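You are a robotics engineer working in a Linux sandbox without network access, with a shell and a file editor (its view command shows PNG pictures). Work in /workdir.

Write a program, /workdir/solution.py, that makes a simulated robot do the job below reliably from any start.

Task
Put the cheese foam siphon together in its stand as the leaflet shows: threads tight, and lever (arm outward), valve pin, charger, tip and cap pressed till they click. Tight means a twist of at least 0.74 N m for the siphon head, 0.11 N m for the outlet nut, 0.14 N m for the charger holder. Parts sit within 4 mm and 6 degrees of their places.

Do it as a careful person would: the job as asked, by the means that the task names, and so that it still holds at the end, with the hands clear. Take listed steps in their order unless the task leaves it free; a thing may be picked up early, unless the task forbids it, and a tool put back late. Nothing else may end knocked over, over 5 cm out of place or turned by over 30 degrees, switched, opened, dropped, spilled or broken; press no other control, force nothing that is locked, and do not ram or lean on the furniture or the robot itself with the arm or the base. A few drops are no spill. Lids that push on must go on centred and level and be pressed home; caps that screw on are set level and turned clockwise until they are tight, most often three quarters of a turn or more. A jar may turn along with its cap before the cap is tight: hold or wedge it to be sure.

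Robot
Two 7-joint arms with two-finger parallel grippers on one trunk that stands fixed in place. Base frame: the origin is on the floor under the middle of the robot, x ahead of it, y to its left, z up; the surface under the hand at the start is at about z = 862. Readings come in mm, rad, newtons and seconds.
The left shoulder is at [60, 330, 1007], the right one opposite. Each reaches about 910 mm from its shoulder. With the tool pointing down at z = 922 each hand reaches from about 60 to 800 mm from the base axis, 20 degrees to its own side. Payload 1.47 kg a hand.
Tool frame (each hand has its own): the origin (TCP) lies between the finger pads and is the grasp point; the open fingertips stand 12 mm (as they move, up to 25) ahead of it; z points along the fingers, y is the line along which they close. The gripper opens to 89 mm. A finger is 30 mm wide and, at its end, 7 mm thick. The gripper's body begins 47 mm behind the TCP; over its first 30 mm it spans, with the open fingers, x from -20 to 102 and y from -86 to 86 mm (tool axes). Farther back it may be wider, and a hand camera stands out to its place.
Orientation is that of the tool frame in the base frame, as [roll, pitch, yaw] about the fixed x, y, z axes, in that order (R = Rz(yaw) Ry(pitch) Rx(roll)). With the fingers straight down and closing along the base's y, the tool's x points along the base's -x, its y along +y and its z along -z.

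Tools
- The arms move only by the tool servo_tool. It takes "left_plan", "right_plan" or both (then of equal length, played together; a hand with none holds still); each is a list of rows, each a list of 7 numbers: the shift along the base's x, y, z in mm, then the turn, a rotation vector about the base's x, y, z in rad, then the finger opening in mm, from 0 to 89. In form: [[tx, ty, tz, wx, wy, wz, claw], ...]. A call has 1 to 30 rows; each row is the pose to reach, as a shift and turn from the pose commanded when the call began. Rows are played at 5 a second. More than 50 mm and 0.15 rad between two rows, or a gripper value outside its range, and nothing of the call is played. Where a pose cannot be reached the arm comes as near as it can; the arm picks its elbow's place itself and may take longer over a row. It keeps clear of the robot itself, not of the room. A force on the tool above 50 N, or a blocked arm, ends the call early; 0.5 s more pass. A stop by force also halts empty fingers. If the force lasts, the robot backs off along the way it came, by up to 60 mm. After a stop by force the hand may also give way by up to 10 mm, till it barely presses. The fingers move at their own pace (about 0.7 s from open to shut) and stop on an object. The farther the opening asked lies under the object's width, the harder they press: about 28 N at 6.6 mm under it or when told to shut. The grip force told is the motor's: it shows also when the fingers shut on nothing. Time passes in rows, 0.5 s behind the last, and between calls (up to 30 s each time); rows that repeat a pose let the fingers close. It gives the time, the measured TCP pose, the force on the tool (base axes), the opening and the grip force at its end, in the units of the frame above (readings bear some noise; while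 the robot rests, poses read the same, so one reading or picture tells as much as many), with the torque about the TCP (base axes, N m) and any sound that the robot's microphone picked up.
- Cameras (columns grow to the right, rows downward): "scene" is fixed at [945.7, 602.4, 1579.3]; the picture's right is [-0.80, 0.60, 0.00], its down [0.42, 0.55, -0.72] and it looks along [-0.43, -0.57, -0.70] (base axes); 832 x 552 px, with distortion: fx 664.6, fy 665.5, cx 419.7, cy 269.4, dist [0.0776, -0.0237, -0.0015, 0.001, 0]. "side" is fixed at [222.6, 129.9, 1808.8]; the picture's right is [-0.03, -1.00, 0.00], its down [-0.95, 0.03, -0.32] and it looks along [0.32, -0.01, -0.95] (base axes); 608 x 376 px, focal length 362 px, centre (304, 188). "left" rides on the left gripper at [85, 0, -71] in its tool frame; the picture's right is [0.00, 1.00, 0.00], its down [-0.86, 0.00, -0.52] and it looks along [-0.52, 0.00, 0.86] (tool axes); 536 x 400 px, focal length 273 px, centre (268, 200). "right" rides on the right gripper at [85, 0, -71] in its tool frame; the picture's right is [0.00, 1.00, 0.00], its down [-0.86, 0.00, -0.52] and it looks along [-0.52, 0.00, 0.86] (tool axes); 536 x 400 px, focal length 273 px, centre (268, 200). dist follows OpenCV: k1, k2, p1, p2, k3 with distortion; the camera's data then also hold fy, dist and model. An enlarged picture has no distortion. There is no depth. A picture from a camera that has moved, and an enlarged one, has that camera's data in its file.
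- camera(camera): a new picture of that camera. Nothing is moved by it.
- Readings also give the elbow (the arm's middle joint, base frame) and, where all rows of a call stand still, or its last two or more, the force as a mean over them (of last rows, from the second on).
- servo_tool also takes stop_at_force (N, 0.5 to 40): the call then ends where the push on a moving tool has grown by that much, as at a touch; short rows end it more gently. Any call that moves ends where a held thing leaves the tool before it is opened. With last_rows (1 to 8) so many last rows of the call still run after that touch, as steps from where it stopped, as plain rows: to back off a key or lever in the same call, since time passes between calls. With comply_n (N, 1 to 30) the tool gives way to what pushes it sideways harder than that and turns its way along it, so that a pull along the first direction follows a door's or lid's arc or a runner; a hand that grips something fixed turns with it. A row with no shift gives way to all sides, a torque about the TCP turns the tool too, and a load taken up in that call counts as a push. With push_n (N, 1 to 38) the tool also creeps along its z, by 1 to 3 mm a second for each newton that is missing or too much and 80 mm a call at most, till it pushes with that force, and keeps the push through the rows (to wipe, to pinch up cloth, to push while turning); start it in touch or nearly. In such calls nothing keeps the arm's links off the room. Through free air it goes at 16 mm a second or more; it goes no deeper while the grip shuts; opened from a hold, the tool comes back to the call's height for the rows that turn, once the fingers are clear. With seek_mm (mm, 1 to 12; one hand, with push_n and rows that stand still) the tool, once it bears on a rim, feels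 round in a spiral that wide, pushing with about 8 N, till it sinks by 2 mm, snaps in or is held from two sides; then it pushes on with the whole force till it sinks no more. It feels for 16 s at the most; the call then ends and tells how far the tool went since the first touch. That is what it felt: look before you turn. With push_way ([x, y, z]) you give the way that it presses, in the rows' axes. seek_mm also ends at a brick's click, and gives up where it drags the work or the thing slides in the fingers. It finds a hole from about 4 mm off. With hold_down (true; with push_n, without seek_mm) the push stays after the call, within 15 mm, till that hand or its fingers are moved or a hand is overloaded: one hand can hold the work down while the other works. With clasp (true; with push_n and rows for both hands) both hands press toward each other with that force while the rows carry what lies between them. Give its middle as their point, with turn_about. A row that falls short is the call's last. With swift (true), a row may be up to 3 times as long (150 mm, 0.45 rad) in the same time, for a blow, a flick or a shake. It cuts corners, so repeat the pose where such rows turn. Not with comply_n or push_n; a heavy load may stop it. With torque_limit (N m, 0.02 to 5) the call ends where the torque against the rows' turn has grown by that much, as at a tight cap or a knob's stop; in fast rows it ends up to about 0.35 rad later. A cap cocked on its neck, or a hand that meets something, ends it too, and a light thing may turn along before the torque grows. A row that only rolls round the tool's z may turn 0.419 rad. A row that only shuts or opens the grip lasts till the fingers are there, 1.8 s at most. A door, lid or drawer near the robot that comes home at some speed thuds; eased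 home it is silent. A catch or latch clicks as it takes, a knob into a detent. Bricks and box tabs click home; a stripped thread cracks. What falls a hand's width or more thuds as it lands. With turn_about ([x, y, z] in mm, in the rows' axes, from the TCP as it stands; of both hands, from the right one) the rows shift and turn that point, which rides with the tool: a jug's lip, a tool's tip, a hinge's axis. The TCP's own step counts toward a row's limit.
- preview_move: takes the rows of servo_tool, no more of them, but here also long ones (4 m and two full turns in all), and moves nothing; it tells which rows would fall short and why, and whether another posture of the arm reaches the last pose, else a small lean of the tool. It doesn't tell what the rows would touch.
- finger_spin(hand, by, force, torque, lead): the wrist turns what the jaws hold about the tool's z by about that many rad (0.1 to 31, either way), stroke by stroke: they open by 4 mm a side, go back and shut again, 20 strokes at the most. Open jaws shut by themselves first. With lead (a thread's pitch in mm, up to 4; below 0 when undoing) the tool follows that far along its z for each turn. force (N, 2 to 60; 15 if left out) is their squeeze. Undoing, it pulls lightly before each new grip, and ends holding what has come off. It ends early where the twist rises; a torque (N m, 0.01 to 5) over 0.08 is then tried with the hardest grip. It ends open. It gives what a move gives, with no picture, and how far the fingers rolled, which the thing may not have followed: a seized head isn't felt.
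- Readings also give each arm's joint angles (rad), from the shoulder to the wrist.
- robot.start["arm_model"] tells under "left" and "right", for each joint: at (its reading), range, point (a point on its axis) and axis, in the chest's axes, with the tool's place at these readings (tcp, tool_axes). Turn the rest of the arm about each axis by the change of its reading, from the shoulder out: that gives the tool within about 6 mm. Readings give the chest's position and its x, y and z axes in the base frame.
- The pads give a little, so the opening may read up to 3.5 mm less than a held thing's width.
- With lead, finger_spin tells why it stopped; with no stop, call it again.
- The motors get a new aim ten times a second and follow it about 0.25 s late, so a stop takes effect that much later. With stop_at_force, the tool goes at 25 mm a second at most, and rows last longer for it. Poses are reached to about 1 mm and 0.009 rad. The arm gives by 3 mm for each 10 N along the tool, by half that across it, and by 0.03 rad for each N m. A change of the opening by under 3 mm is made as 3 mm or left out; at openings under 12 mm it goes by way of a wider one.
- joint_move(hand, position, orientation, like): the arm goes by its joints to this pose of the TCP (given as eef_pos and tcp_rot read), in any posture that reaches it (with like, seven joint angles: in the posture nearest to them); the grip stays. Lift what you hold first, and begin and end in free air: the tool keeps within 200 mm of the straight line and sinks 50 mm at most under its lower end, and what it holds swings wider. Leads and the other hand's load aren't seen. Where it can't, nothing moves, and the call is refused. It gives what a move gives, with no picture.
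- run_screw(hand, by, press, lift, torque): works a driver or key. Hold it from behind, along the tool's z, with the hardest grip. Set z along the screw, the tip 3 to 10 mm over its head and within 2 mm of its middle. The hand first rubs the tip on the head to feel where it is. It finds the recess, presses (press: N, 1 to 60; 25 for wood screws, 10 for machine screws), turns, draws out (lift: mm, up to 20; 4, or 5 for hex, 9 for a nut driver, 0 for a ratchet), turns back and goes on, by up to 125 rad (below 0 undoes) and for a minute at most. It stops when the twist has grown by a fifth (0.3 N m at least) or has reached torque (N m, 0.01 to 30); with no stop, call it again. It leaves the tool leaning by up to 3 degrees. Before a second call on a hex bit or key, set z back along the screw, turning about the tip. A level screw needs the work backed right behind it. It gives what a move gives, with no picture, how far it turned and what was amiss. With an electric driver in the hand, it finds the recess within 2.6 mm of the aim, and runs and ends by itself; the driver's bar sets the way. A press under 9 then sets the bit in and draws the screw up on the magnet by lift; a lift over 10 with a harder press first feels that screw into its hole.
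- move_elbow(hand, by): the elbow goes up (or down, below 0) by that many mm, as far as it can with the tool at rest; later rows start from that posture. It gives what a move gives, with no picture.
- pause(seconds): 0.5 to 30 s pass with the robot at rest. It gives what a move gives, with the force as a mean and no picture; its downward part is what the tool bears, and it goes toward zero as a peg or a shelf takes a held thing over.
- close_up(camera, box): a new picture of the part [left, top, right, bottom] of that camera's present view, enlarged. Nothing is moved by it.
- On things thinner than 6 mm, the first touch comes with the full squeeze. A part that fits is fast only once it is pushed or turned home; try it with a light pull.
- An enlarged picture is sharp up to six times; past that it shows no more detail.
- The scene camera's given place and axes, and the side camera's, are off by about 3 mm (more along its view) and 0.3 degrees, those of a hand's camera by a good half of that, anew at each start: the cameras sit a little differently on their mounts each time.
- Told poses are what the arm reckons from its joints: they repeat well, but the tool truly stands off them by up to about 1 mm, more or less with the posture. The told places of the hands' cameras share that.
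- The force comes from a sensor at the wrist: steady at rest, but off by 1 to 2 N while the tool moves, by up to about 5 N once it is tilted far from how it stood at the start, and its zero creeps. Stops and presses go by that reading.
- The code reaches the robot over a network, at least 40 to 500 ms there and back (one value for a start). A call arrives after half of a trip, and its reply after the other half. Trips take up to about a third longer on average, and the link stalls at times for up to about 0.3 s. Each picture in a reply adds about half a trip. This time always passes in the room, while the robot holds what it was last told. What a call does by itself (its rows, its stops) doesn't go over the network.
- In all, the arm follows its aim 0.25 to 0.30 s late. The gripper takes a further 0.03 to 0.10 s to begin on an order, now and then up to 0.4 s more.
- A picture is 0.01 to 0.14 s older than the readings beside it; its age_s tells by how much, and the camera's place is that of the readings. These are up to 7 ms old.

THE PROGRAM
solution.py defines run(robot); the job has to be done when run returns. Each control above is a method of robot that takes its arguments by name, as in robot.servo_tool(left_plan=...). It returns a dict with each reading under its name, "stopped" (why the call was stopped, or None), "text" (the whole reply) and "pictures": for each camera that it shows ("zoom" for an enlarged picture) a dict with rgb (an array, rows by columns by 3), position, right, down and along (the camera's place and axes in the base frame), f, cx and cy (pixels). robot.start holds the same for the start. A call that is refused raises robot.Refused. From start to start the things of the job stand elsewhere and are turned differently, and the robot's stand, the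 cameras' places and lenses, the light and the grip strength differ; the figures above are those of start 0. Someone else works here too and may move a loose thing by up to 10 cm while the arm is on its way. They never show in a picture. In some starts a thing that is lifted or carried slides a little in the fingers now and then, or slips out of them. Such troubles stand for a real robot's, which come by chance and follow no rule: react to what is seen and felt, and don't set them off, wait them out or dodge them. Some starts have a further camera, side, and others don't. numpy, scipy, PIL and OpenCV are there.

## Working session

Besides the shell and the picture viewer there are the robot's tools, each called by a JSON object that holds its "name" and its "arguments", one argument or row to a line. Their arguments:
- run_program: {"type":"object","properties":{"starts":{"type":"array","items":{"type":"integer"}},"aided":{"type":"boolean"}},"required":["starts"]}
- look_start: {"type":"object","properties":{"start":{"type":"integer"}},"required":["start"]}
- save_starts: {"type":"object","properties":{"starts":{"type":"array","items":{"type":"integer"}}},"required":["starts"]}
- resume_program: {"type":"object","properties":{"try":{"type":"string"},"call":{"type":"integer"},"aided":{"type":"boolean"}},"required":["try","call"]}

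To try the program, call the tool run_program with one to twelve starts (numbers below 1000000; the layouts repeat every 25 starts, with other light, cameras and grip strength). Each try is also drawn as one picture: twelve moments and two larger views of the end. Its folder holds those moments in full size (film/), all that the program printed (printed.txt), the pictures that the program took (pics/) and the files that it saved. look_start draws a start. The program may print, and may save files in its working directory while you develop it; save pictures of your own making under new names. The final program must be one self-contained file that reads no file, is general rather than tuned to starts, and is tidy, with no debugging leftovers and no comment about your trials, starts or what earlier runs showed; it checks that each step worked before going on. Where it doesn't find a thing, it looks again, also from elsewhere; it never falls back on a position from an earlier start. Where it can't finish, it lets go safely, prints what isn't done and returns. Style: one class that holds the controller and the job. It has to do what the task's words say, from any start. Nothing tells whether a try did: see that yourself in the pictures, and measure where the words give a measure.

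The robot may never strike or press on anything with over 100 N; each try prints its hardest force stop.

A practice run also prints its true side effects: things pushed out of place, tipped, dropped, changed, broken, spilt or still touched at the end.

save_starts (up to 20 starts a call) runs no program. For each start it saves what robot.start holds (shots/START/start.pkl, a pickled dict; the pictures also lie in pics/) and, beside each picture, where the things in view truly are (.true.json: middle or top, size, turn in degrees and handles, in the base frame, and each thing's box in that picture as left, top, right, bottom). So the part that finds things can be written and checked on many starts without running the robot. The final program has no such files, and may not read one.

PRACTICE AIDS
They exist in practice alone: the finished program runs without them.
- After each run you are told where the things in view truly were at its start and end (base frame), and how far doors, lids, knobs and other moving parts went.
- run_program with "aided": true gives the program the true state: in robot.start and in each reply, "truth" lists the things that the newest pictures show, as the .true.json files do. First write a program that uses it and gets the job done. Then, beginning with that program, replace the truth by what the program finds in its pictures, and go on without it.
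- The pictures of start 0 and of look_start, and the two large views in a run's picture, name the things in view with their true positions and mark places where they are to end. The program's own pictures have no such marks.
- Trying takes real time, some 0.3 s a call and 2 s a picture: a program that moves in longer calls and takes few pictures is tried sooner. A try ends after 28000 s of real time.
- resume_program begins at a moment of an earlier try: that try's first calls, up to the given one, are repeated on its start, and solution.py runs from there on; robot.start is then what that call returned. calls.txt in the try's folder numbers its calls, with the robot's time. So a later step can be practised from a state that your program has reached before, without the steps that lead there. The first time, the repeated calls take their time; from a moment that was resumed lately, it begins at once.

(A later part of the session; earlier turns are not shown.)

```bash
cd /workdir && cat src/1_init.py src/2_plan.py
```

```text
class SiphonAssembler:
    """The controller of both arms and their cameras, and the job itself."""

    def __init__(self, robot):
        self.robot = robot
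        self.state = dict(robot.start)
        model = robot.start["arm_model"]
        self.shoulder = {h: np.add(robot.start["chest position"], model[h]["point"][0]) for h in HANDS}
        self.limits = {h: np.array(model[h]["range"]) for h in HANDS}
        self.claw = {h: 89.0 for h in HANDS}
        self.aimed = {h: place(self.tool(h)) for h in HANDS}
        self.held = {h: None for h in HANDS}      # (part, its pose in the tool frame)
        self.gripped = {}                         # the opening with which each hand took its part
        self.poses = {}                           # of the things that are not in a hand
        self.lost = {}                            # about where parts that slipped have come down
        self.built = []                           # the parts that sit in the siphon
        self.done = []                            # those of them that are fast and checked
        self.misses = []                          # tool poses where a grip has failed
        self.clicks = 0
        self.mat = None
        self.site = None                          # where the stand is to be
        self.lane = []                            # points on its way there, while it isn't there yet
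        self.lenses = dict(robot.start["pictures"])
        self.mount = {h: inverse(self.tool(h)) @ self.camera_pose(self.lenses[h]) for h in HANDS}
        self.mount_error = {h: np.zeros(3) for h in HANDS}
        self.mat_colour = {}
        self.cache = {}

    # ------------------------------------------------------------------ readings and plain moves

    def command(self, control, **arguments):
        reply = getattr(self.robot, control)(**arguments)
        self.state.update(reply)
        self.clicks += bool(re.search("heard:.*(snap|click)", reply["text"]))
        return reply

    def tool(self, hand):
        pose = shift(self.state[hand + "_eef_pos"])
        pose[:3, :3] = Rotation.from_euler("xyz", self.state[hand + "_tcp_rot"]).as_matrix()
        return pose

    def joints(self, hand):
        return np.array(self.state[hand + "_joint angles"])

    def opening(self, hand):
        return float(np.clip(self.state[hand + "_gripper_width"], 0, 89))

    def force(self, hand):
        return np.array(self.state[hand + "_contact_force"])

    def nudge(self, hand, by=(0, 0, 0), rotation=(0, 0, 0), claw=None, pace=30.0, swing=0.14, rest=0, **options):
        """Shift and turn the tool along a straight line, by pace mm and swing rad a row at most."""
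        if claw is not None:
            self.claw[hand] = float(np.clip(claw, 0, 89))
        count = int(np.clip(np.ceil(max(size(by) / pace, size(rotation) / swing)), 1, 30 - rest))
        rows = [[float(v) for v in np.r_[by, rotation] * min(i + 1, count) / count] + [self.claw[hand]]
                for i in range(count + rest)]
        reply = self.command("servo_tool", **{hand + "_plan": rows}, **options)
        self.aimed[hand] = place(self.tool(hand)) if reply["stopped"] else self.aimed[hand] + by
        return reply

    def slide(self, hand, goal, **options):
        now = self.tool(hand)
        return self.nudge(hand, place(goal) - place(now), twist(now, goal), **options)

    # ------------------------------------------------------------------ postures, clearance and paths

    def links(self, hand, joints):
        """The tool's pose and the places of elbow and wrist at these joint angles."""
        q = np.moveaxis(joints * JOINT_SIGNS[hand], -1, 0)
        elbow = shift(self.shoulder[hand]) @ turn(Z, q[0]) @ turn(Y, q[1]) @ turn(Z, q[2]) @ shift(UPPER_ARM)
        wrist = elbow @ turn(Y, q[3]) @ shift(FOREARM)
        return wrist @ turn(Z, q[4]) @ turn(Y, q[5]) @ shift(WRIST) @ turn(Z, q[6] + np.pi), place(elbow), place(wrist)

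    def posture(self, hand, tools, swing, flip):
        """Joint angles for the tool poses with the elbow swung so far, and their strain (inf: out of reach)."""
        upper, fore = size(UPPER_ARM), size(FOREARM)
        kinks = np.arctan2(UPPER_ARM[0], UPPER_ARM[2]), np.arctan2(-FOREARM[0], FOREARM[2])
        z = axis(tools)
        back = place(tools) - WRIST[2] * z - self.shoulder[hand]
        x6 = flip * unit(np.cross(np.cross(back - upper * Z, z), z))
        for _ in range(9):
            wrist = back - WRIST[0] * x6
            span, out = size(wrist)[..., None], unit(wrist)
            along = np.clip((upper ** 2 - fore ** 2 + span ** 2) / (2 * span), -upper, upper)
            up = unit(Z - out * out[..., 2:])
            bend = np.cos(swing) * up + np.sin(swing) * np.cross(out, up)
            elbow = along * out + np.sqrt(upper ** 2 - along ** 2) * bend
            y4, lower = np.cross(bend, out), unit(wrist - elbow)
            z4 = np.cos(kinks[1]) * lower + np.sin(kinks[1]) * np.cross(y4, lower)
            y6 = flip * unit(np.cross(z4, z))
            unsettled = size(np.cross(y6, z) - x6)
            x6 = unit(0.3 * x6 + np.cross(y6, z))
        x4 = np.cross(y4, z4)
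        q4 = sum(kinks) + np.arccos(np.clip(dot(unit(elbow), lower), -1, 1))
        x3 = np.cos(q4)[..., None] * x4 + np.sin(q4)[..., None] * z4
        z3 = np.cross(x3, y4)
        side = np.where(x3[..., 2] > 0, -1, 1)
        q = np.stack([bearing(side[..., None] * z3), side * np.arccos(np.clip(z3[..., 2], -1, 1)),
                      np.arctan2(side * y4[..., 2], -side * x3[..., 2]), q4,
                      np.arctan2(-dot(y6, x4), dot(y6, y4)), np.arctan2(dot(np.cross(z4, z), y6), dot(z4, z)),
                      np.arctan2(-dot(axis(tools, 0), y6), -dot(axis(tools, 0), x6))], -1) * JOINT_SIGNS[hand]
        spare = np.minimum(q - self.limits[hand][:, 0], self.limits[hand][:, 1] - q).min(-1)
        span = span[..., 0]
        strain = (0.5 * swing ** 2 + 4 * np.maximum(0.5 - spare, 0) + 4 * np.maximum(0.6 - abs(q[..., 5]), 0)
                  + np.maximum(span - 600, 0) / 25 + np.maximum(280 - span, 0) / 50
                  + 2 * np.maximum(q[..., 5] - 2.3, 0) + (q[..., 5] < 0) + 5 * np.maximum(-q[..., 5] - 0.7, 0)
                  + np.maximum(160 - size(wrist[..., :2]), 0) / 50
                  + np.maximum(-np.sign(self.shoulder[hand][1]) * wrist[..., 1] - wrist[..., 0] - 30, 0) / 80)
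        good = (unsettled < 0.02) & (spare > 0.12) & (span < 638) & (span > 210) & (abs(q[..., 5]) > 0.25)
        return q, np.where(good & (q[..., 5] < 2.7) & (elbow[..., 2] > 40), strain, np.inf)

    def balls(self, name):
        """Balls (x, y, z, radius) that fill a thing out, in its own frame."""
        if ("balls", name) not in self.cache:
            found = []
            for profile, local in self.pieces(name):
                for (r0, z0, _), (r1, z1, _) in zip(PROFILES[profile], PROFILES[profile][1:]):
                    if z1 <= z0:
                        continue
                    ball = min(r0, r1, (z1 - z0) / 2 + 0.5, 14)
                    for share in np.linspace(0, 1, 1 + int((z1 - z0) / max(ball, 3))):
                        height = z0 + ball - 0.5 + share * (z1 - z0 - 2 * ball + 1)
                        ring = np.interp(height, (z0, z1), (r0, r1)) - ball
                        points = ring * heading(circle(1 + int(2 * np.pi * ring / max(ball, 8)))) + height * Z
                        found += [(*p, ball) for p in carry(local, points)]
            for low, high, _ in BOXES.get(name, []):
                step, ball = (16, 12) if name == "leaflet" else (7, 2)
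                spans = [np.linspace(a + ball, b - ball, 1 + int((b - a) / step)) for a, b in zip(low, high)]
                found += [(*p, ball) for p in itertools.product(*spans)]
            self.cache["balls", name] = np.array(found)
        return self.cache["balls", name]

    def balls_at(self, name, pose):
        balls = self.balls(name)
        return np.c_[carry(pose, balls[:, :3]), balls[:, 3]]

    def arm_balls(self, hand, joints):
        """The tool's pose, and the middles and radii of balls round wrist, forearm and upper arm."""
        tool, elbow, wrist = self.links(hand, joints)
        middles = [place(tool) - 190 * axis(tool), place(tool) - 245 * axis(tool)]
        middles += [wrist + share * (elbow - wrist) for share in (0, 0.2, 0.4, 0.6, 0.8, 1)]
        middles += [(elbow + self.shoulder[hand]) / 2]
        return tool, np.stack(middles, -2), np.array([50, 60, 80, 75, 75, 80, 85, 85, 80])

    def obstacles(self, hand, ignore=()):
        """Balls round all that this hand has to keep clear of."""
        found = [self.balls_at(name, pose) for name, pose in self.poses.items() if name not in ignore]
        found.append([(*(self.shoulder[h] - drop * Z), 75) for h in HANDS for drop in (0, 70, 140)])
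        other = OTHER[hand]
        if other not in ignore:
            tool, middles, radii = self.arm_balls(other, self.joints(other))
            points = np.concatenate([np.column_stack(grid(*np.linspace(*box, 3).T))
                                     for box in hand_boxes(self.opening(other))])
            points = carry(tool, np.r_[points, points * (1, -1, 1)])
            found += [np.c_[middles, radii], np.c_[points, np.full(len(points), 4)],
                      [(*carry(tool, -115 * Z), 55)]]
            if self.held[other]:
                found.append(self.balls_at(self.held[other][0], tool @ self.held[other][1]))
        return np.concatenate(found)

    def floor(self, points):
        """The height of mat or table under the points."""
        return np.where(self.mat_margin(points) > -2, MAT_Z, TABLE_Z)

    def mat_margin(self, points):
        """How far inside the mat's edge the points lie."""
        return (MAT_HALF - abs((points - place(self.mat)) @ self.mat[:3, :2])).min(-1)

    def hand_clearance(self, tools, opening, obstacles, load=None):
        """The room between the hand, with its load, and the obstacles or the table, up to 40 mm."""
        boxes = hand_boxes(opening)
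        if load:
            balls = self.balls_at(*load)
            balls[:, 1] = abs(balls[:, 1])
            low, high = (balls[:, :3] - balls[:, 3:]).min(0), (balls[:, :3] + balls[:, 3:]).max(0)
            boxes = np.r_[boxes, [[low, high]]]
        corners = carry(tools, np.r_[box_corners(boxes), box_corners(boxes) * (1, -1, 1)])
        fingertips = np.arange(corners.shape[1]) % (8 * len(boxes)) < 16
        room = np.minimum((corners[..., 2] - self.floor(corners) + 9 * fingertips).min(-1) - 1, 40)
        low, high = corners.min((0, 1)), corners.max((0, 1))
        obstacles = obstacles[box_distance(obstacles[:, :3], np.array([[low, high]]))[:, 0] < obstacles[:, 3] + 40]
        local = carry(inverse(tools), obstacles[:, :3])
        local[..., 1] = abs(local[..., 1])
        outside = np.maximum(boxes[:, 0].min(0) - local, local - boxes[:, 1].max(0)).max(-1)
        which, ball = np.nonzero(outside < obstacles[:, 3] + 40)
        np.minimum.at(room, which, box_distance(local[which, ball], boxes).min(1) - obstacles[ball, 3])
        return room

    def arm_clearance(self, hand, joints, obstacles):
        """The room between the arm's links and the obstacles or the table."""
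        _, middles, radii = self.arm_balls(hand, joints)
        middles, radii = middles[:, :-1], radii[:-1]
        coarse = obstacles[(obstacles[:, 3] > 20) | (np.arange(len(obstacles)) % 5 == 0)]
        gaps = np.column_stack([np.minimum((cdist(points, coarse[:, :3]) - coarse[:, 3]).min(1), points[:, 2] - MAT_Z)
                                for points in middles.swapaxes(0, 1)])
        return (gaps - radii).min(-1)

    def rank(self, hand, routes, costs=0.0, opening=None, ignore=(), room=8.0, load=None, keep=100):
        """Rate routes (short runs of tool poses); returns (cost, index, first joint angles), best first."""
        routes = routes[:, None] if routes.ndim == 3 else routes
        opening = self.opening(hand) if opening is None else opening
        solved = [self.posture(hand, routes, swing, flip) for swing in (0, -0.35, 0.35, -0.7, 0.7) for flip in (1, -1)]
        joints, strain = (np.stack(column, 1) for column in zip(*solved))
        cost = strain.max(-1) + np.reshape(costs, (-1, 1)) + 0.12 * size(joints[:, :, 0] - self.joints(hand))
        cost[abs(np.diff(joints[..., 3:], axis=2)).max((2, 3), initial=0) > 1.3] = np.inf
        order = np.argsort(cost.min(1))[:np.isfinite(cost.min(1)).sum()]
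        obstacles = self.obstacles(hand, ignore)
        ranked = []
        for first in range(0, len(order), keep):
            batch = order[first:first + keep]
            if ranked and cost[batch[0]].min() > min(ranked)[0]:
                break
            gaps = np.min([self.hand_clearance(tools, opening, obstacles, load)
                           for tools in routes[batch].swapaxes(0, 1)], 0)
            route, style = np.nonzero(np.isfinite(cost[batch]) & (gaps > room)[:, None])
            if len(route):
                chosen = joints[batch[route], style]
                arm = self.arm_clearance(hand, chosen.reshape(-1, 7), obstacles).reshape(len(route), -1).min(1)
                total = (cost[batch[route], style] + 1.5 * np.exp((room - gaps[route]) / (3 + abs(room)))
                         + np.exp(-np.maximum(arm, 0) / 15))
                ranked += [(c, i, tuple(q)) for c, i, q, gap in zip(total, batch[route], chosen[:, 0], arm) if gap > 3]
        return sorted(ranked)

    def foresee(self, hand, routes, ignore=(), **options):
        """Rate routes as they will be once the other hand is out of the way."""
        return self.rank(hand, routes, ignore=(*ignore, OTHER[hand]), **options)

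    def effort(self, hand, routes, **options):
        return min(self.foresee(hand, routes, **options), default=[np.inf])[0]

    def clearance(self, hand, joints, obstacles):
        """The room round hand, load and arm at each set of joint angles."""
        return np.minimum(self.hand_clearance(self.links(hand, joints)[0], self.opening(hand), obstacles, self.held[hand]),
                          self.arm_clearance(hand, joints, obstacles) + 12)

    def leg_cost(self, hand, start, end, obstacles):
        """The cost of a straight move of the joints; inf where it comes too near to something."""
        path = np.linspace(start, end, 4 + int(abs(end - start).sum() / 0.09))
        points = place(self.links(hand, path)[0])
        gaps = self.clearance(hand, path, obstacles)
        needed = np.minimum(np.minimum(gaps[0] - 2 + 0.15 * size(points - points[0]),
                                       gaps[-1] - 2 + 0.15 * size(points - points[-1])), 22)
        if (gaps < needed).any() or points[:, 0].min() < min(150, *points[[0, -1], 0]) - 1:
            return np.inf
        astray = max(-self.mat_margin(points).min(), 0) / (30 if self.held[hand] else 1000)
        return 0.6 + abs(end - start).max() + astray

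    def detours(self, hand, start, goal, extra):
        """Joint angles that a way from start to goal may pass through: the obvious ones and so many random ones."""
        nodes, random = [], np.random.default_rng(extra)
        for joints in (start, goal, (start + goal) / 2):
            tool = self.links(hand, joints)[0]
            inward = unit((self.shoulder[hand] - place(tool)) * (1, 1, 0))
            high = max(MAT_Z + 320 - tool[2, 3], 110) * Z
            steps = [70 * Z, -80 * axis(tool), high / 2 + 40 * Z, high, high + 120 * inward, 50 * Z + 130 * inward]
            steps += list(random.normal(40 * Z, 80, (extra // 4, 3)))
            nodes += [self.follow(hand, joints, step) for step in steps]
        for one, two in random.choice(nodes, (extra, 2)):
            mixed = one + random.random(7) * (two - one) + random.normal(0, 0.3, 7)
            nodes.append(np.clip(mixed, *(self.limits[hand] + JOINT_SPARE).T))
        return nodes

    def find_path(self, hand, goal, extra):
        """Joint angles to pass through on a clear way to the goal's, or None."""
        nodes = [self.joints(hand), goal] + self.detours(hand, self.joints(hand), goal, extra)
        obstacles = self.obstacles(hand)
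        gaps = self.clearance(hand, np.array(nodes), obstacles)
        nodes = [node for i, node in enumerate(nodes) if i < 2 or gaps[i] > 18 and abs(node[5]) > 0.25]
        queue, settled = [(0.0, 0.0, True, [0])], set()
        while queue:
            _, cost, checked, path = heapq.heappop(queue)
            if path[-1] in settled:
                continue
            here = nodes[path[-1]]
            if not checked:
                cost += self.leg_cost(hand, nodes[path[-2]], here, obstacles)
                if np.isfinite(cost):
                    heapq.heappush(queue, (cost + abs(nodes[1] - here).max(), cost, True, path))
                continue
            if path[-1] == 1:
                return [nodes[i] for i in path[1:]]
            settled.add(path[-1])
            for i, node in enumerate(nodes):
                guess = cost + 0.6 + abs(node - here).max() + abs(nodes[1] - node).max()
                heapq.heappush(queue, (guess, cost, False, path + [i]))
        return None

    def follow(self, hand, joints, step):
        """Joint angles near to the given ones that shift the tool by about this step."""
        goal = shift(step) @ self.links(hand, joints)[0]
        low, high = (self.limits[hand] + JOINT_SPARE).T
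        for _ in range(8):
            tools = self.links(hand, joints + np.r_[np.zeros((1, 7)), 1e-4 * np.eye(7)])[0]
            misses = np.c_[(place(goal) - place(tools)) / 150,
                           Rotation.from_matrix(goal[:3, :3] @ tools[:, :3, :3].swapaxes(1, 2)).as_rotvec()]
            slopes = (misses[0] - misses[1:]) / 1e-4
            change = slopes @ np.linalg.solve(slopes.T @ slopes + 0.03 * np.eye(6), misses[0])
            joints = np.clip(joints + change / max(1, abs(change).max() / 0.3), low, high)
        return joints

    def swing(self, hand, joints):
        """Move the joints straight to these angles, in parts where the tool's way bends much; tells if they got there."""
        path = np.linspace(self.joints(hand), joints, 13)
        tools = self.links(hand, path)[0]
        points = place(tools)
        if (size(points - np.linspace(points[0], points[-1], len(path))).max() > 150
                or points[:, 2].min() < points[[0, -1], 2].min() - 35):
            between = max(path[[6, 5, 7, 4, 8]], key=lambda angles: min(abs(angles[5]), 0.3))
            return self.swing(hand, between) and self.swing(hand, joints)
        try:
            reply = self.command("joint_move", hand=hand, position=points[-1].tolist(), like=joints.tolist(),
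                                 orientation=angles(tools[-1]))
        except self.robot.Refused:
            if abs(joints - path[0]).max() > 0.8:
                return False
            reply = self.slide(hand, tools[-1], pace=10, stop_at_force=8)
        self.aimed[hand] = place(self.tool(hand))
        return (not reply["stopped"] and size(place(self.tool(hand)) - points[-1]) < 10
                and abs(self.joints(hand) - joints)[3:].max() < 0.6)

    def reach(self, hand, routes, costs=0.0, **options):
        """Go on a clear way to the first pose of the best route that can be reached; returns its index, or None."""
        ranked, loaded = self.rank(hand, routes, costs, **options), bool(self.held[hand])
        for choice, extra in ((0, 0), (2, 0), (0, 40), (6, 0), (1, 44), (15, 48), (40, 52), (90, 56), (0, 100)):
            path = choice < len(ranked) and self.find_path(hand, np.array(ranked[choice][2]), extra)
            if not path:
                continue
            arrived = all(self.swing(hand, joints) for joints in path)
            if self.holds(hand) != loaded:
                break
            if size(self.force(hand)) > 16:
                self.nudge(hand, 30 * unit(self.force(hand)), pace=10)
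                break
            if arrived:
                return ranked[choice][1]
        return None

    def park(self, hand, insist=True):
        """Take the hand out to its own side, clear of the work; if need be, the other hand makes way for it."""
        side = np.sign(self.shoulder[hand][1])
        angle, radius, lean = grid(side * np.array([0.2, 0.5, 0.8]), (300, 350), (0, 0.5))
        spots = self.shoulder[hand] + radius[:, None] * heading(angle) + 150 * Z
        if size(spots - place(self.tool(hand))).min() < 20:
            return
        tools = shift(spots) @ turn(Z, angle) @ turn(Y, -lean) @ turn(X, np.pi)
        if self.reach(hand, tools, abs(angle - 0.5 * side), load=self.held[hand]) is None and insist:
            self.park(OTHER[hand], False)
            self.park(hand, False)

    def bring(self, routes, opening, **options):
        """Bring the hand that suits them better to the best of the routes; returns the hand and what reach returns."""
        hand = min(HANDS, key=lambda hand: self.effort(hand, routes, opening=opening, **options))
        self.park(OTHER[hand])
        self.nudge(hand, claw=opening)
        return hand, self.reach(hand, routes, **options)
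```

```bash
cd /workdir && cat src/6_take.py src/8_fasten.py
```

```text
    # ------------------------------------------------------------------ taking and setting down

    def grips(self, name, pose):
        """The ways to take a thing that has this pose: tool poses, widths, costs, and kinds (below 0: can't set it in)."""
        found = []
        pitch, side, share, spin = grid(np.arange(-11, 13), np.arange(-2, 3), (1, 0.6), circle(36))
        lean = pitch * np.pi / 12
        for handle, (height, width, deepest, aside, bare) in enumerate(HANDLES[name]):
            foot, slant = LEVER_AXES[handle] if name == "lever" else (0 * Z, 0)
            shaft = pose @ shift(foot) @ turn(Y, slant) @ shift(height * Z)
            upright = shaft[2, 2]
            if bare is None:
                shaft = shaft @ turn(Z, bearing(shaft[2])) @ turn(X, np.pi / 2)
            level = 0 if abs(shaft[2, 2]) > 0.95 else bearing(shaft[2])
            offset = np.choose(side + 2, (-12.5, -aside, 0, aside, 12.5))
            frames = shaft @ turn(Z, level + spin) @ turn(Y, lean) @ turn(X, np.pi) @ shift(offset, 0, 0)
            corners = carry(frames, np.array([(x, y * (width / 2 + 9), 0) for x in (-15.5, 15.5) for y in (-1, 1)]))
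            room = (corners[..., 2] - self.floor(corners) - 0.7).min(-1) / np.maximum(-frames[:, 2, 2], 0.01)
            depth = np.minimum(room, deepest) * share
            tools = frames @ shift(0, 0, depth - tip_ahead(width))
            lowest = height - depth * np.cos(lean) - offset * np.sin(lean) - 16 * abs(np.sin(lean))
            cost = 2 * (1 - depth / deepest) + 0.15 * abs(side) ** 3 + np.maximum(2.5 - depth, 0)
            usable = (depth > 1.2) & (frames[:, 2, 2] < 0.01)
            setting = (bare is not None and lowest >= bare) & (abs(side) < 2) & (depth > 0.35 * deepest) & (abs(pitch) < 8)
            if bare is None:
                usable &= (abs(upright) < 0.5) & (abs(np.cos(spin)) > 0.85) & (abs(pitch) < 8)
                cost += 2 + 3 * abs(np.sin(spin))
            elif name == "bottle":
                usable &= lowest > 124 if handle else abs(pitch) > 3
                cost += handle * (1 + 9 * (upright < 0.5))
            elif name == "lever":
                setting &= (side * pitch > 0) & (abs(pitch) > 4) & (abs(np.sin(2 * (level + spin))) < 0.6)
                cost += 0.5 * np.minimum(abs(abs(pitch) - 6), 3) + (side * pitch <= 0)
            elif name in STANDING:
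                cost += 1.5 * abs(lean) * max(upright, 0)
            if name == "lever" and usable.any():
                usable[usable] = self.hand_clearance(tools[usable], width + 3, self.balls_at(name, pose)) > 0
            for failed in self.misses:
                cost += 3 * (size(place(tools - failed)) < 8) * (np.sum((tools * failed)[:, :3, :3], (1, 2)) > 2.8)
            found.append((tools, width + 0 * cost, np.where(usable, cost, np.inf),
                          np.where(setting, 1, -1) * (120 * handle + 5 * (pitch + 11) + side + 3)))
        return [np.concatenate(column) for column in zip(*found)]

    def seat(self, name):
        parent, spot, angle, _ = SEATS[name]
        return self.poses[parent] @ shift(spot) @ turn(Z, angle)

    def ways_in(self, name, within):
        """Routes that bring a part, held so, down onto its seat, and the options to rate them with."""
        seat = self.seat(name)
        spins = turn(Z, bearing(axis(seat, 0)) + circle(24))
        routes = shift(0, 0, (SEATS[name][3] + 40, 0)) @ (shift(place(seat)) @ spins @ inverse(within))[:, None]
        beneath = [other for other in self.built if size(place(self.poses[other] - seat)[:2]) < 5]
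        return routes, {"opening": WIDTHS[name] + 8, "room": 0.5, "ignore": (name, SEATS[name][0], *beneath)}

    def gaps(self, spots, name, pose):
        """How far each spot (rows) is from each ball (columns) of a thing, seen from above, and the balls' heights."""
        balls = self.balls_at(name, pose)
        return size(spots[:, None, :2] - balls[:, :2]) - balls[:, 3], balls[:, 2] - MAT_Z

    def spans(self, spots):
        """How far the spots are from the nearer and from the farther shoulder."""
        return np.sort([size((spots - self.shoulder[hand])[:, :2]) for hand in HANDS], 0)

    def free_spots(self, name):
        """A few roomy spots for a thing within easy reach, and their costs."""
        reach = min(self.extent(name)[1], 45)
        spots = self.mat_spots(15, -55)
        things = [thing for thing in {**self.poses, "siphon": shift(self.site)}.items() if thing[0] != name]
        things += [("stand", shift(point)) for point in self.lane[1::2]]
        gaps, heights = (np.hstack(column) for column in zip(*(self.gaps(spots, *thing) for thing in things)))
        near, far = self.spans(spots)
        costs = (4 * np.exp((reach - gaps) / (15 + 0.4 * np.minimum(heights, 140))).max(1)
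                 + 20 * (gaps.min(1) < reach + 8) + (np.maximum(far - 600, 0) + abs(np.clip(near, 330, 520) - near)) / 80)
        chosen = []
        for i in np.argsort(costs):
            if len(chosen) < 5 and all(size(spots[i] - spots[chosen]) > 55):
                chosen.append(i)
        return spots[chosen], costs[chosen]

    def ways_down(self, name, within):
        """Routes that lay a thing, held so, on a free spot of the mat, and the options to rate them with."""
        spots, costs = self.free_spots(name)
        sides = within if name == "lever" else within @ turn(Z, bearing(within[1]) + np.array([0.5, -0.5]) * np.pi)
        level = np.array(self.rests(name)[::24]) @ inverse(sides)
        lying, tilts = list(level), [0, 0]
        for tool in level[level[:, 2, 2] > -0.5]:       # too flat for the hand: the thing is left to topple
            tilts.append(np.arccos(max(-tool[2, 2], -1)) - 0.9)
            tool = displaced(tool, carry(within, self.extent(name)[0]),
                             np.r_[0, 0, 0, tilts[-1] * unit(np.cross(Z, axis(tool) + 0.001 * axis(tool, 0)))])
            lying.append(shift(-self.bottom(name, tool @ within) * Z) @ tool)
        spot, spin, way = grid(range(len(spots)), circle(12), range(len(lying)))
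        tools = shift(spots[spot]) @ turn(Z, spin) @ np.array(lying)[way]
        return shift(0, 0, (50, 0)) @ tools[:, None], {
            "costs": costs[spot] + 6 * np.array(tilts)[way] + 3 * (way > 1), "opening": WIDTHS[name] + 11, "room": 2,
            "ignore": (name,)}

    def plan_pick(self, name, onward):
        """The best way to take a loose thing, counting the onward routes: (cost, hand, grip, gap to the fingers)."""
        pose = self.poses[name]
        tools, widths, costs, kinds = self.grips(name, pose)
        allowed = np.isfinite(costs) & ((kinds > 0) | (onward == self.ways_down))
        best, later = (np.inf, None, None, None), {}
        for (gap, room, extra), width, hand in itertools.product(((16, 1.5, 0), (7, 0.5, 1.5), (6, -2.5, 6)),
                                                                 np.unique(widths), HANDS):
            chosen = np.flatnonzero(allowed & (widths == width) & (costs + extra < best[0]))
            if not len(chosen):
                continue
            routes, opening = tools[chosen, None] @ shift(0, 0, (-55, -20, 0)), min(width + gap, 89)
            for cost, i, _ in self.foresee(hand, routes, {name} - {"lever"}, costs=costs[chosen] + extra,
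                                           opening=opening, room=room):
                if cost > best[0]:
                    break
                key = hand, kinds[chosen[i]]
                if key not in later:
                    ways, options = onward(name, inverse(tools[chosen[i]]) @ pose)
                    later[key] = self.effort(hand, ways, **options)
                if cost + later[key] < best[0]:
                    best = cost + later[key], hand, chosen[i], gap
        return best

    def pick(self, name, hand, index, gap):
        """Take a loose part by the planned grip; tells whether the hand has it."""
        tools, widths, _, _ = self.grips(name, self.poses[name])
        goal, width = tools[index], widths[index]
        self.park(OTHER[hand])
        self.nudge(hand, claw=width + gap)
        if self.reach(hand, (goal @ shift(0, 0, (-55, 0)))[None], ignore=(name,), room=-6) is None:
            self.misses.append(goal)
            return False
        if not self.look_again(hand, name, self.poses[name]):
            del self.poses[name]
            return False
        tools, _, costs, _ = self.grips(name, self.poses[name])
        if size(place(tools[index] - goal)) > 12 or size(twist(goal, tools[index])) > 0.35 or costs[index] > 99:
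            return False
        goal = tools[index]
        for back, pace in ((25, 5), (3, 5), (0, 1.5)):
            if self.slide(hand, goal @ shift(0, 0, -back), pace=pace, stop_at_force=6)["stopped"]:
                break
        if size(place(self.tool(hand) - goal)) < 3:
            self.nudge(hand, claw=SQUASHED.get(name, 0))
        if abs(self.opening(hand) - SQUASHED.get(name, width) + 1) > 3:
            self.misses.append(goal)
            self.nudge(hand, claw=width + gap)
            self.nudge(hand, -55 * axis(goal))
            return False
        self.held[hand] = name, inverse(self.tool(hand)) @ self.poses.pop(name)
        self.gripped[hand] = self.opening(hand)
        self.nudge(hand, 14 * Z if name == "stand" else 60 * unit(2 * Z - axis(goal)), pace=10)
        return self.holds(hand)

    def holds(self, hand):
        """Whether the hand still has its part as it took it; one that has slipped is set free and forgotten."""
        if self.held[hand] and (self.opening(hand) < self.gripped[hand] - 4 or self.state[hand + "_grasp_force"] < 1):
            (name, within), self.held[hand] = self.held[hand], None
            pose = self.tool(hand) @ within
            self.lost[name] = shift((MAT_Z - self.bottom(name, pose)) * Z) @ pose
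            self.nudge(hand, claw=self.gripped[hand] + 8)
            self.nudge(hand, -45 * axis(self.tool(hand)), pace=15)
        return bool(self.held[hand])

    def let_go(self, hand, back=45, slip=(0, 0, 0)):
        """Stop pushing, open the fingers a little, slip them off that way if one is given, and draw the hand back."""
        if size(place(self.tool(hand)) - self.aimed[hand]) > 2:
            self.nudge(hand, place(self.tool(hand)) - self.aimed[hand], pace=4)
        tool, width = self.tool(hand), self.opening(hand)
        if self.held[hand]:
            name, within = self.held[hand]
            self.poses[name], self.held[hand], width = tool @ within, None, max(width, WIDTHS[name])
        if np.any(slip):
            self.nudge(hand, claw=width + 6)
            self.nudge(hand, slip, pace=4, stop_at_force=4)
        self.nudge(hand, claw=width + 11)
        self.nudge(hand, -back * axis(tool), pace=15)

    def put_down(self, hand):
        """Lay what the hand holds on a free spot, turned so that it is easy to take again; tells whether it did."""
        name, within = self.held[hand]
        routes, options = self.ways_down(name, within)
        self.park(OTHER[hand])
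        if name == PARTS[len(self.built)]:
            costs = np.full(len(routes), np.inf)
            for _, index, _ in list({plan[1]: plan for plan in self.rank(hand, routes, **options)}.values())[:16]:
                self.poses[name] = routes[index, -1] @ within
                costs[index] = min(self.plan_pick(name, self.ways_in)[0], 50)
                del self.poses[name]
                if costs[index] < EASY_PICK / 2:
                    break
            options["costs"] = costs
        index = self.reach(hand, routes, **options)
        if index is None:
            return False
        self.slide(hand, shift(8 * Z) @ routes[index, -1], pace=5, stop_at_force=4)
        self.slide(hand, shift(-3 * Z) @ routes[index, -1], pace=1.5, stop_at_force=3)
        self.let_go(hand)
        self.poses[name] = routes[index, -1] @ within
        if min(size(rest[2, :3] - self.poses[name][2, :3]) for rest in self.rests(name)) > 0.1 and name in (*STANDING, "lever"):
            self.hunt([name])
        return True

    def relay(self, name):
        """Move a loose thing to a free spot; tells whether it did."""
        for _ in range(6):
            if any(self.held.values()) or not self.locate(name):
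                return False
            cost, hand, index, gap = self.plan_pick(name, self.ways_down)
            if hand is None:
                return False
            if self.pick(name, hand, index, gap) and self.put_down(hand):
                return True
        return False

    def make_room(self, name):
        """Move the nearest loose part away from a thing; tells whether it did."""
        gaps = {other: self.gaps(self.middle(name)[None], other, self.poses[other])[0].min()
                for other in PARTS[1:] if other in self.poses and other not in (name, *self.built)}
        return any(self.relay(other) for other in sorted(gaps, key=gaps.get)
                   if gaps[other] < self.extent(name)[1] + (70 if other == "bottle" else 25))

    def fetch(self, name):
        """Get a part into a hand, by a grip that can set it in; returns the hand, or None."""
        moves = 0
        for _ in range(9):
            if any(self.held.values()) or not self.locate(name):
                return None
            cost, hand, index, gap = self.plan_pick(name, self.ways_in)
            if (moves < 4 and cost > EASY_PICK * (1 + moves)
                    and (self.relay(name) or hand is None and name in self.poses and self.make_room(name))):
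                moves += 1
                continue
            if hand is None or name not in self.poses:
                return None
            if name == "lever":
                self.face(hand, inverse(self.grips(name, self.poses[name])[0][index]) @ self.poses[name])
            if self.pick(name, hand, index, gap):
                return hand
        return None

    # ------------------------------------------------------------------ screwing and pressing

    def holds_on_bottle(self, name):
        """Routes to hold the bottle from the side, and the options to rate them with."""
        height, lean, depth, spin = grid((58, 70, 82, 94), (1.25, 1.42, 1.57), (7, 12), circle(36))
        grips = (shift(place(self.poses["bottle"])) @ shift(0, 0, height) @ turn(Z, spin) @ turn(Y, -lean)
                 @ turn(X, np.pi) @ shift(0, 0, depth - tip_ahead(WIDTHS["bottle"])))
        camera = carry(grips, box_corners(hand_boxes(0)[8:9])) - place(self.crowns(name)[0])
        swept = np.stack([0 * camera[..., 0], size(camera[..., :2]), -camera[..., 2]], -1).reshape(-1, 3)
        gaps = box_distance(swept, hand_boxes(WIDTHS[name] + 10)).reshape(len(grips), -1).min(1)
        return grips[:, None] @ shift(0, 0, (-70, -35, 0)), {
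            "costs": np.clip(6 - gaps, 0, 15) / 3 + 2 / depth, "opening": 89, "room": 4, "ignore": self.built[1:]}

    def steady(self, hand, name):
        """Hold the bottle while a part is screwed on; tells whether the hand has it."""
        routes, options = self.holds_on_bottle(name)
        self.nudge(hand, claw=89)
        index = self.reach(hand, routes, **options)
        if index is None:
            return False
        self.slide(hand, routes[index, -1], pace=5, stop_at_force=6)
        self.nudge(hand, claw=0)
        return abs(self.opening(hand) - WIDTHS["bottle"]) < 4

    def crowns(self, name):
        """Tool poses to turn a built part from above."""
        level = CROWN[name] + tip_ahead(WIDTHS[name])
        return shift(place(self.poses[name]) + level * Z) @ turn(Z, circle(24)) @ turn(X, np.pi)

    def crown(self, hand, name, stroke):
        """Put the open fingers round a built part from above; returns how much of the stroke there is room for."""
        self.nudge(hand, claw=WIDTHS[name] + 10)
        for angle in (stroke, stroke / 2, stroke / 4):
            steps = np.r_[shift(0, 0, [-45]), turn(Z, np.linspace(0, -1.05 * angle, 9))]
            index = self.reach(hand, self.crowns(name)[:, None] @ steps, ignore=(name, *PARTS[1:5]), room=-4)
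            if index is not None:
                goal = self.crowns(name)[index]
                self.slide(hand, goal @ shift(0, 0, -30))
                self.centre(hand, name)
                goal[:2, 3] = self.poses[name][:2, 3]
                return 0 if self.slide(hand, goal, pace=5, stop_at_force=6)["stopped"] else angle
        return 0

    def centre(self, hand, name):
        """See from this hand just where a built part stands; tells whether it is seen."""
        group = {other: self.poses[other] for other in (name, *self.built[3:])}
        view = self.close_look(hand, name, group[name])
        sighting = self.sight(view, group, np.diag([2, 2, 0.1, 0.002, 0.002, 0.06]))
        if sighting["score"] > 0.3:
            self.move_built(name, sighting["pose"])
        return sighting["score"] > 0.3

    def torque(self, hand):
        return self.state[hand + "_ft_torque"][2]

    def roll(self, hand, angle, **options):
        """Roll the downward tool round its own z; the angle counts as seen from above."""
        return self.nudge(hand, rotation=angle * Z, **{"swing": 0.4, **options})

    def wind(self, hand, name, stroke):
        """Turn the part between the fingers clockwise, stroke by stroke, till it is tight; tells whether it is."""
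        start, gap = self.joints(hand)[6], self.opening(hand)
        for count in range(1, int(36 / -stroke)):
            idle = self.torque(hand)
            self.nudge(hand, claw=0)
            reply = self.roll(hand, stroke, by=0.35 * stroke * Z, swing=0.4 if count * stroke > -12 else 0.2,
                              torque_limit=max(0.3 * TIGHT[name], 0.1))
            twists = [self.torque(hand)]
            if reply["stopped"] or twists[0] - idle > 0.08:
                while len(twists) < 16 and twists[-1] - idle < 1.2 * TIGHT[name] + 0.05:
                    self.roll(hand, -0.03)
                    twists.append(self.torque(hand))
            self.nudge(hand, claw=gap)
            if max(twists) - (idle + self.torque(hand)) / 2 > 1.05 * TIGHT[name] + 0.03:
                return True
            self.roll(hand, (self.joints(hand)[6] - start) * JOINT_SIGNS[hand][6])
        return False

    def screw(self, name):
        """Screw a part tight with one hand while the other holds the bottle; tells whether it is tight."""
        routes, options = self.holds_on_bottle(name)
        hand = min(HANDS, key=lambda hand: self.effort(OTHER[hand], routes, **options)
                   + self.effort(hand, shift(45 * Z) @ self.crowns(name), ignore=self.built))
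        self.park(hand)
        stroke = self.steady(OTHER[hand], name) and self.crown(hand, name, STROKE)
        tight = stroke and self.wind(hand, name, stroke)
        self.nudge(hand, 45 * Z, pace=15)
        self.let_go(OTHER[hand], 70)
        return tight and (name != "head" or self.read_turn(hand))

    def read_turn(self, hand):
        """See from this hand how the head's bosses stand; tells whether they are seen."""
        pose = self.poses.pop("head")
        view = self.close_look(hand, "head", pose)
        spread = np.diag([1.5, 1.5, 0.5, 0.002, 0.002, 0.1])
        best = max((self.sight(view, {"bosses": pose @ spin}, spread) for spin in turn(Z, circle(24))),
                   key=lambda sighting: sighting["score"])
        self.poses["head"] = pose @ turn(twist(pose, best["pose"]) * Z)
        return best["score"] > 0.3

    def turn_siphon(self, hand, angle):
        """Turn head and bottle in the stand with this hand; tells whether they stand as wanted."""
        room = self.crown(hand, "head", angle / np.ceil(abs(angle) / 2))
        if not room:
            return False
        count = round(angle / room)
        gap = self.opening(hand)
        for stroke in range(count):
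            if stroke:
                self.nudge(hand, rotation=-angle / count * Z)
            self.nudge(hand, claw=0)
            self.nudge(hand, rotation=angle / count * Z)
            self.nudge(hand, claw=gap)
        self.poses["head"] = self.poses["head"] @ turn(Z, angle)
        self.nudge(hand, 55 * Z)
        return self.read_turn(hand)

    def face(self, hand, within):
        """Turn the siphon so that this hand can set the lever on, and the outlet is easy to get at."""
        routes, options = self.ways_in("lever", within)
        head = self.poses["head"]
        outlet_away = np.cos(bearing(-axis(head, 0)) + circle(24) - bearing(place(head)))
        index = self.foresee(hand, routes, costs=0.5 * outlet_away + 0.4 * (circle(24) > 0), **options)[0][1]
        if index:
            nearer = min(HANDS, key=lambda hand: size(self.shoulder[hand] - place(head)))
            self.park(OTHER[nearer])
            self.turn_siphon(nearer, wrap(circle(24)[index]))

    def point_lever(self):
        """See whether the loose lever's arm points outward, and swing it there if not; tells whether it does."""
        grips = shift(28.5, 0, tip_ahead(8) - 5) @ turn(Z, circle(2)) @ turn(X, np.pi)
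        for allowed in (0.05, 0.06, 0.08):
            if self.sits("lever") is None:
                break
            start, goal = self.poses["lever"] @ grips, self.seat("lever") @ grips
            if size(twist(start[0], goal[0])) < allowed:
                return True
            hand, index = self.bring(np.stack([shift(45 * Z) @ start, start, goal], 1), 26, ignore=("lever",), room=0)
            if index is None:
                break
            if not self.slide(hand, start[index], pace=5, stop_at_force=5)["stopped"]:
                self.nudge(hand, claw=0)
                self.slide(hand, goal[index], pace=2, swing=0.07, torque_limit=0.5)
            self.let_go(hand)
        return False

    def press(self, name):
        """Press a part home from above with shut fingers; tells whether it bears a hard push down on its seat."""
        top = place(self.seat(name)) + (PROFILES[name][-1][1] + tip_ahead(0)) * Z
        spin, aside = grid(circle(24), (0, -8, 8))
        tools = shift(top) @ turn(Z, spin) @ turn(X, np.pi) @ shift(aside, 0, 0)
        hand, index = self.bring(shift(0, 0, (45, 0)) @ tools[:, None], 0, costs=abs(aside) / 30, ignore=(name,), room=1)
        if index is None:
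            return False
        before = place(self.seat(name))
        self.centre(hand, "head")
        goal = shift(place(self.seat(name)) - before) @ tools[index]
        self.slide(hand, shift((SEATS[name][3] + 2) * Z) @ goal, pace=5, stop_at_force=5)
        self.slide(hand, shift(-2 * Z) @ goal, pace=1.5, stop_at_force=4)
        for push in (14, 26, 38):
            self.nudge(hand, rest=5, push_n=push)
        home = self.force(hand)[2] > 33 and self.tool(hand)[2, 3] < goal[2, 3] + (4 if self.clicks else 1.5)
        self.nudge(hand, (SEATS[name][3] + 35 + 0.7 * self.force(hand)[2]) * Z, pace=15)
        return home
```

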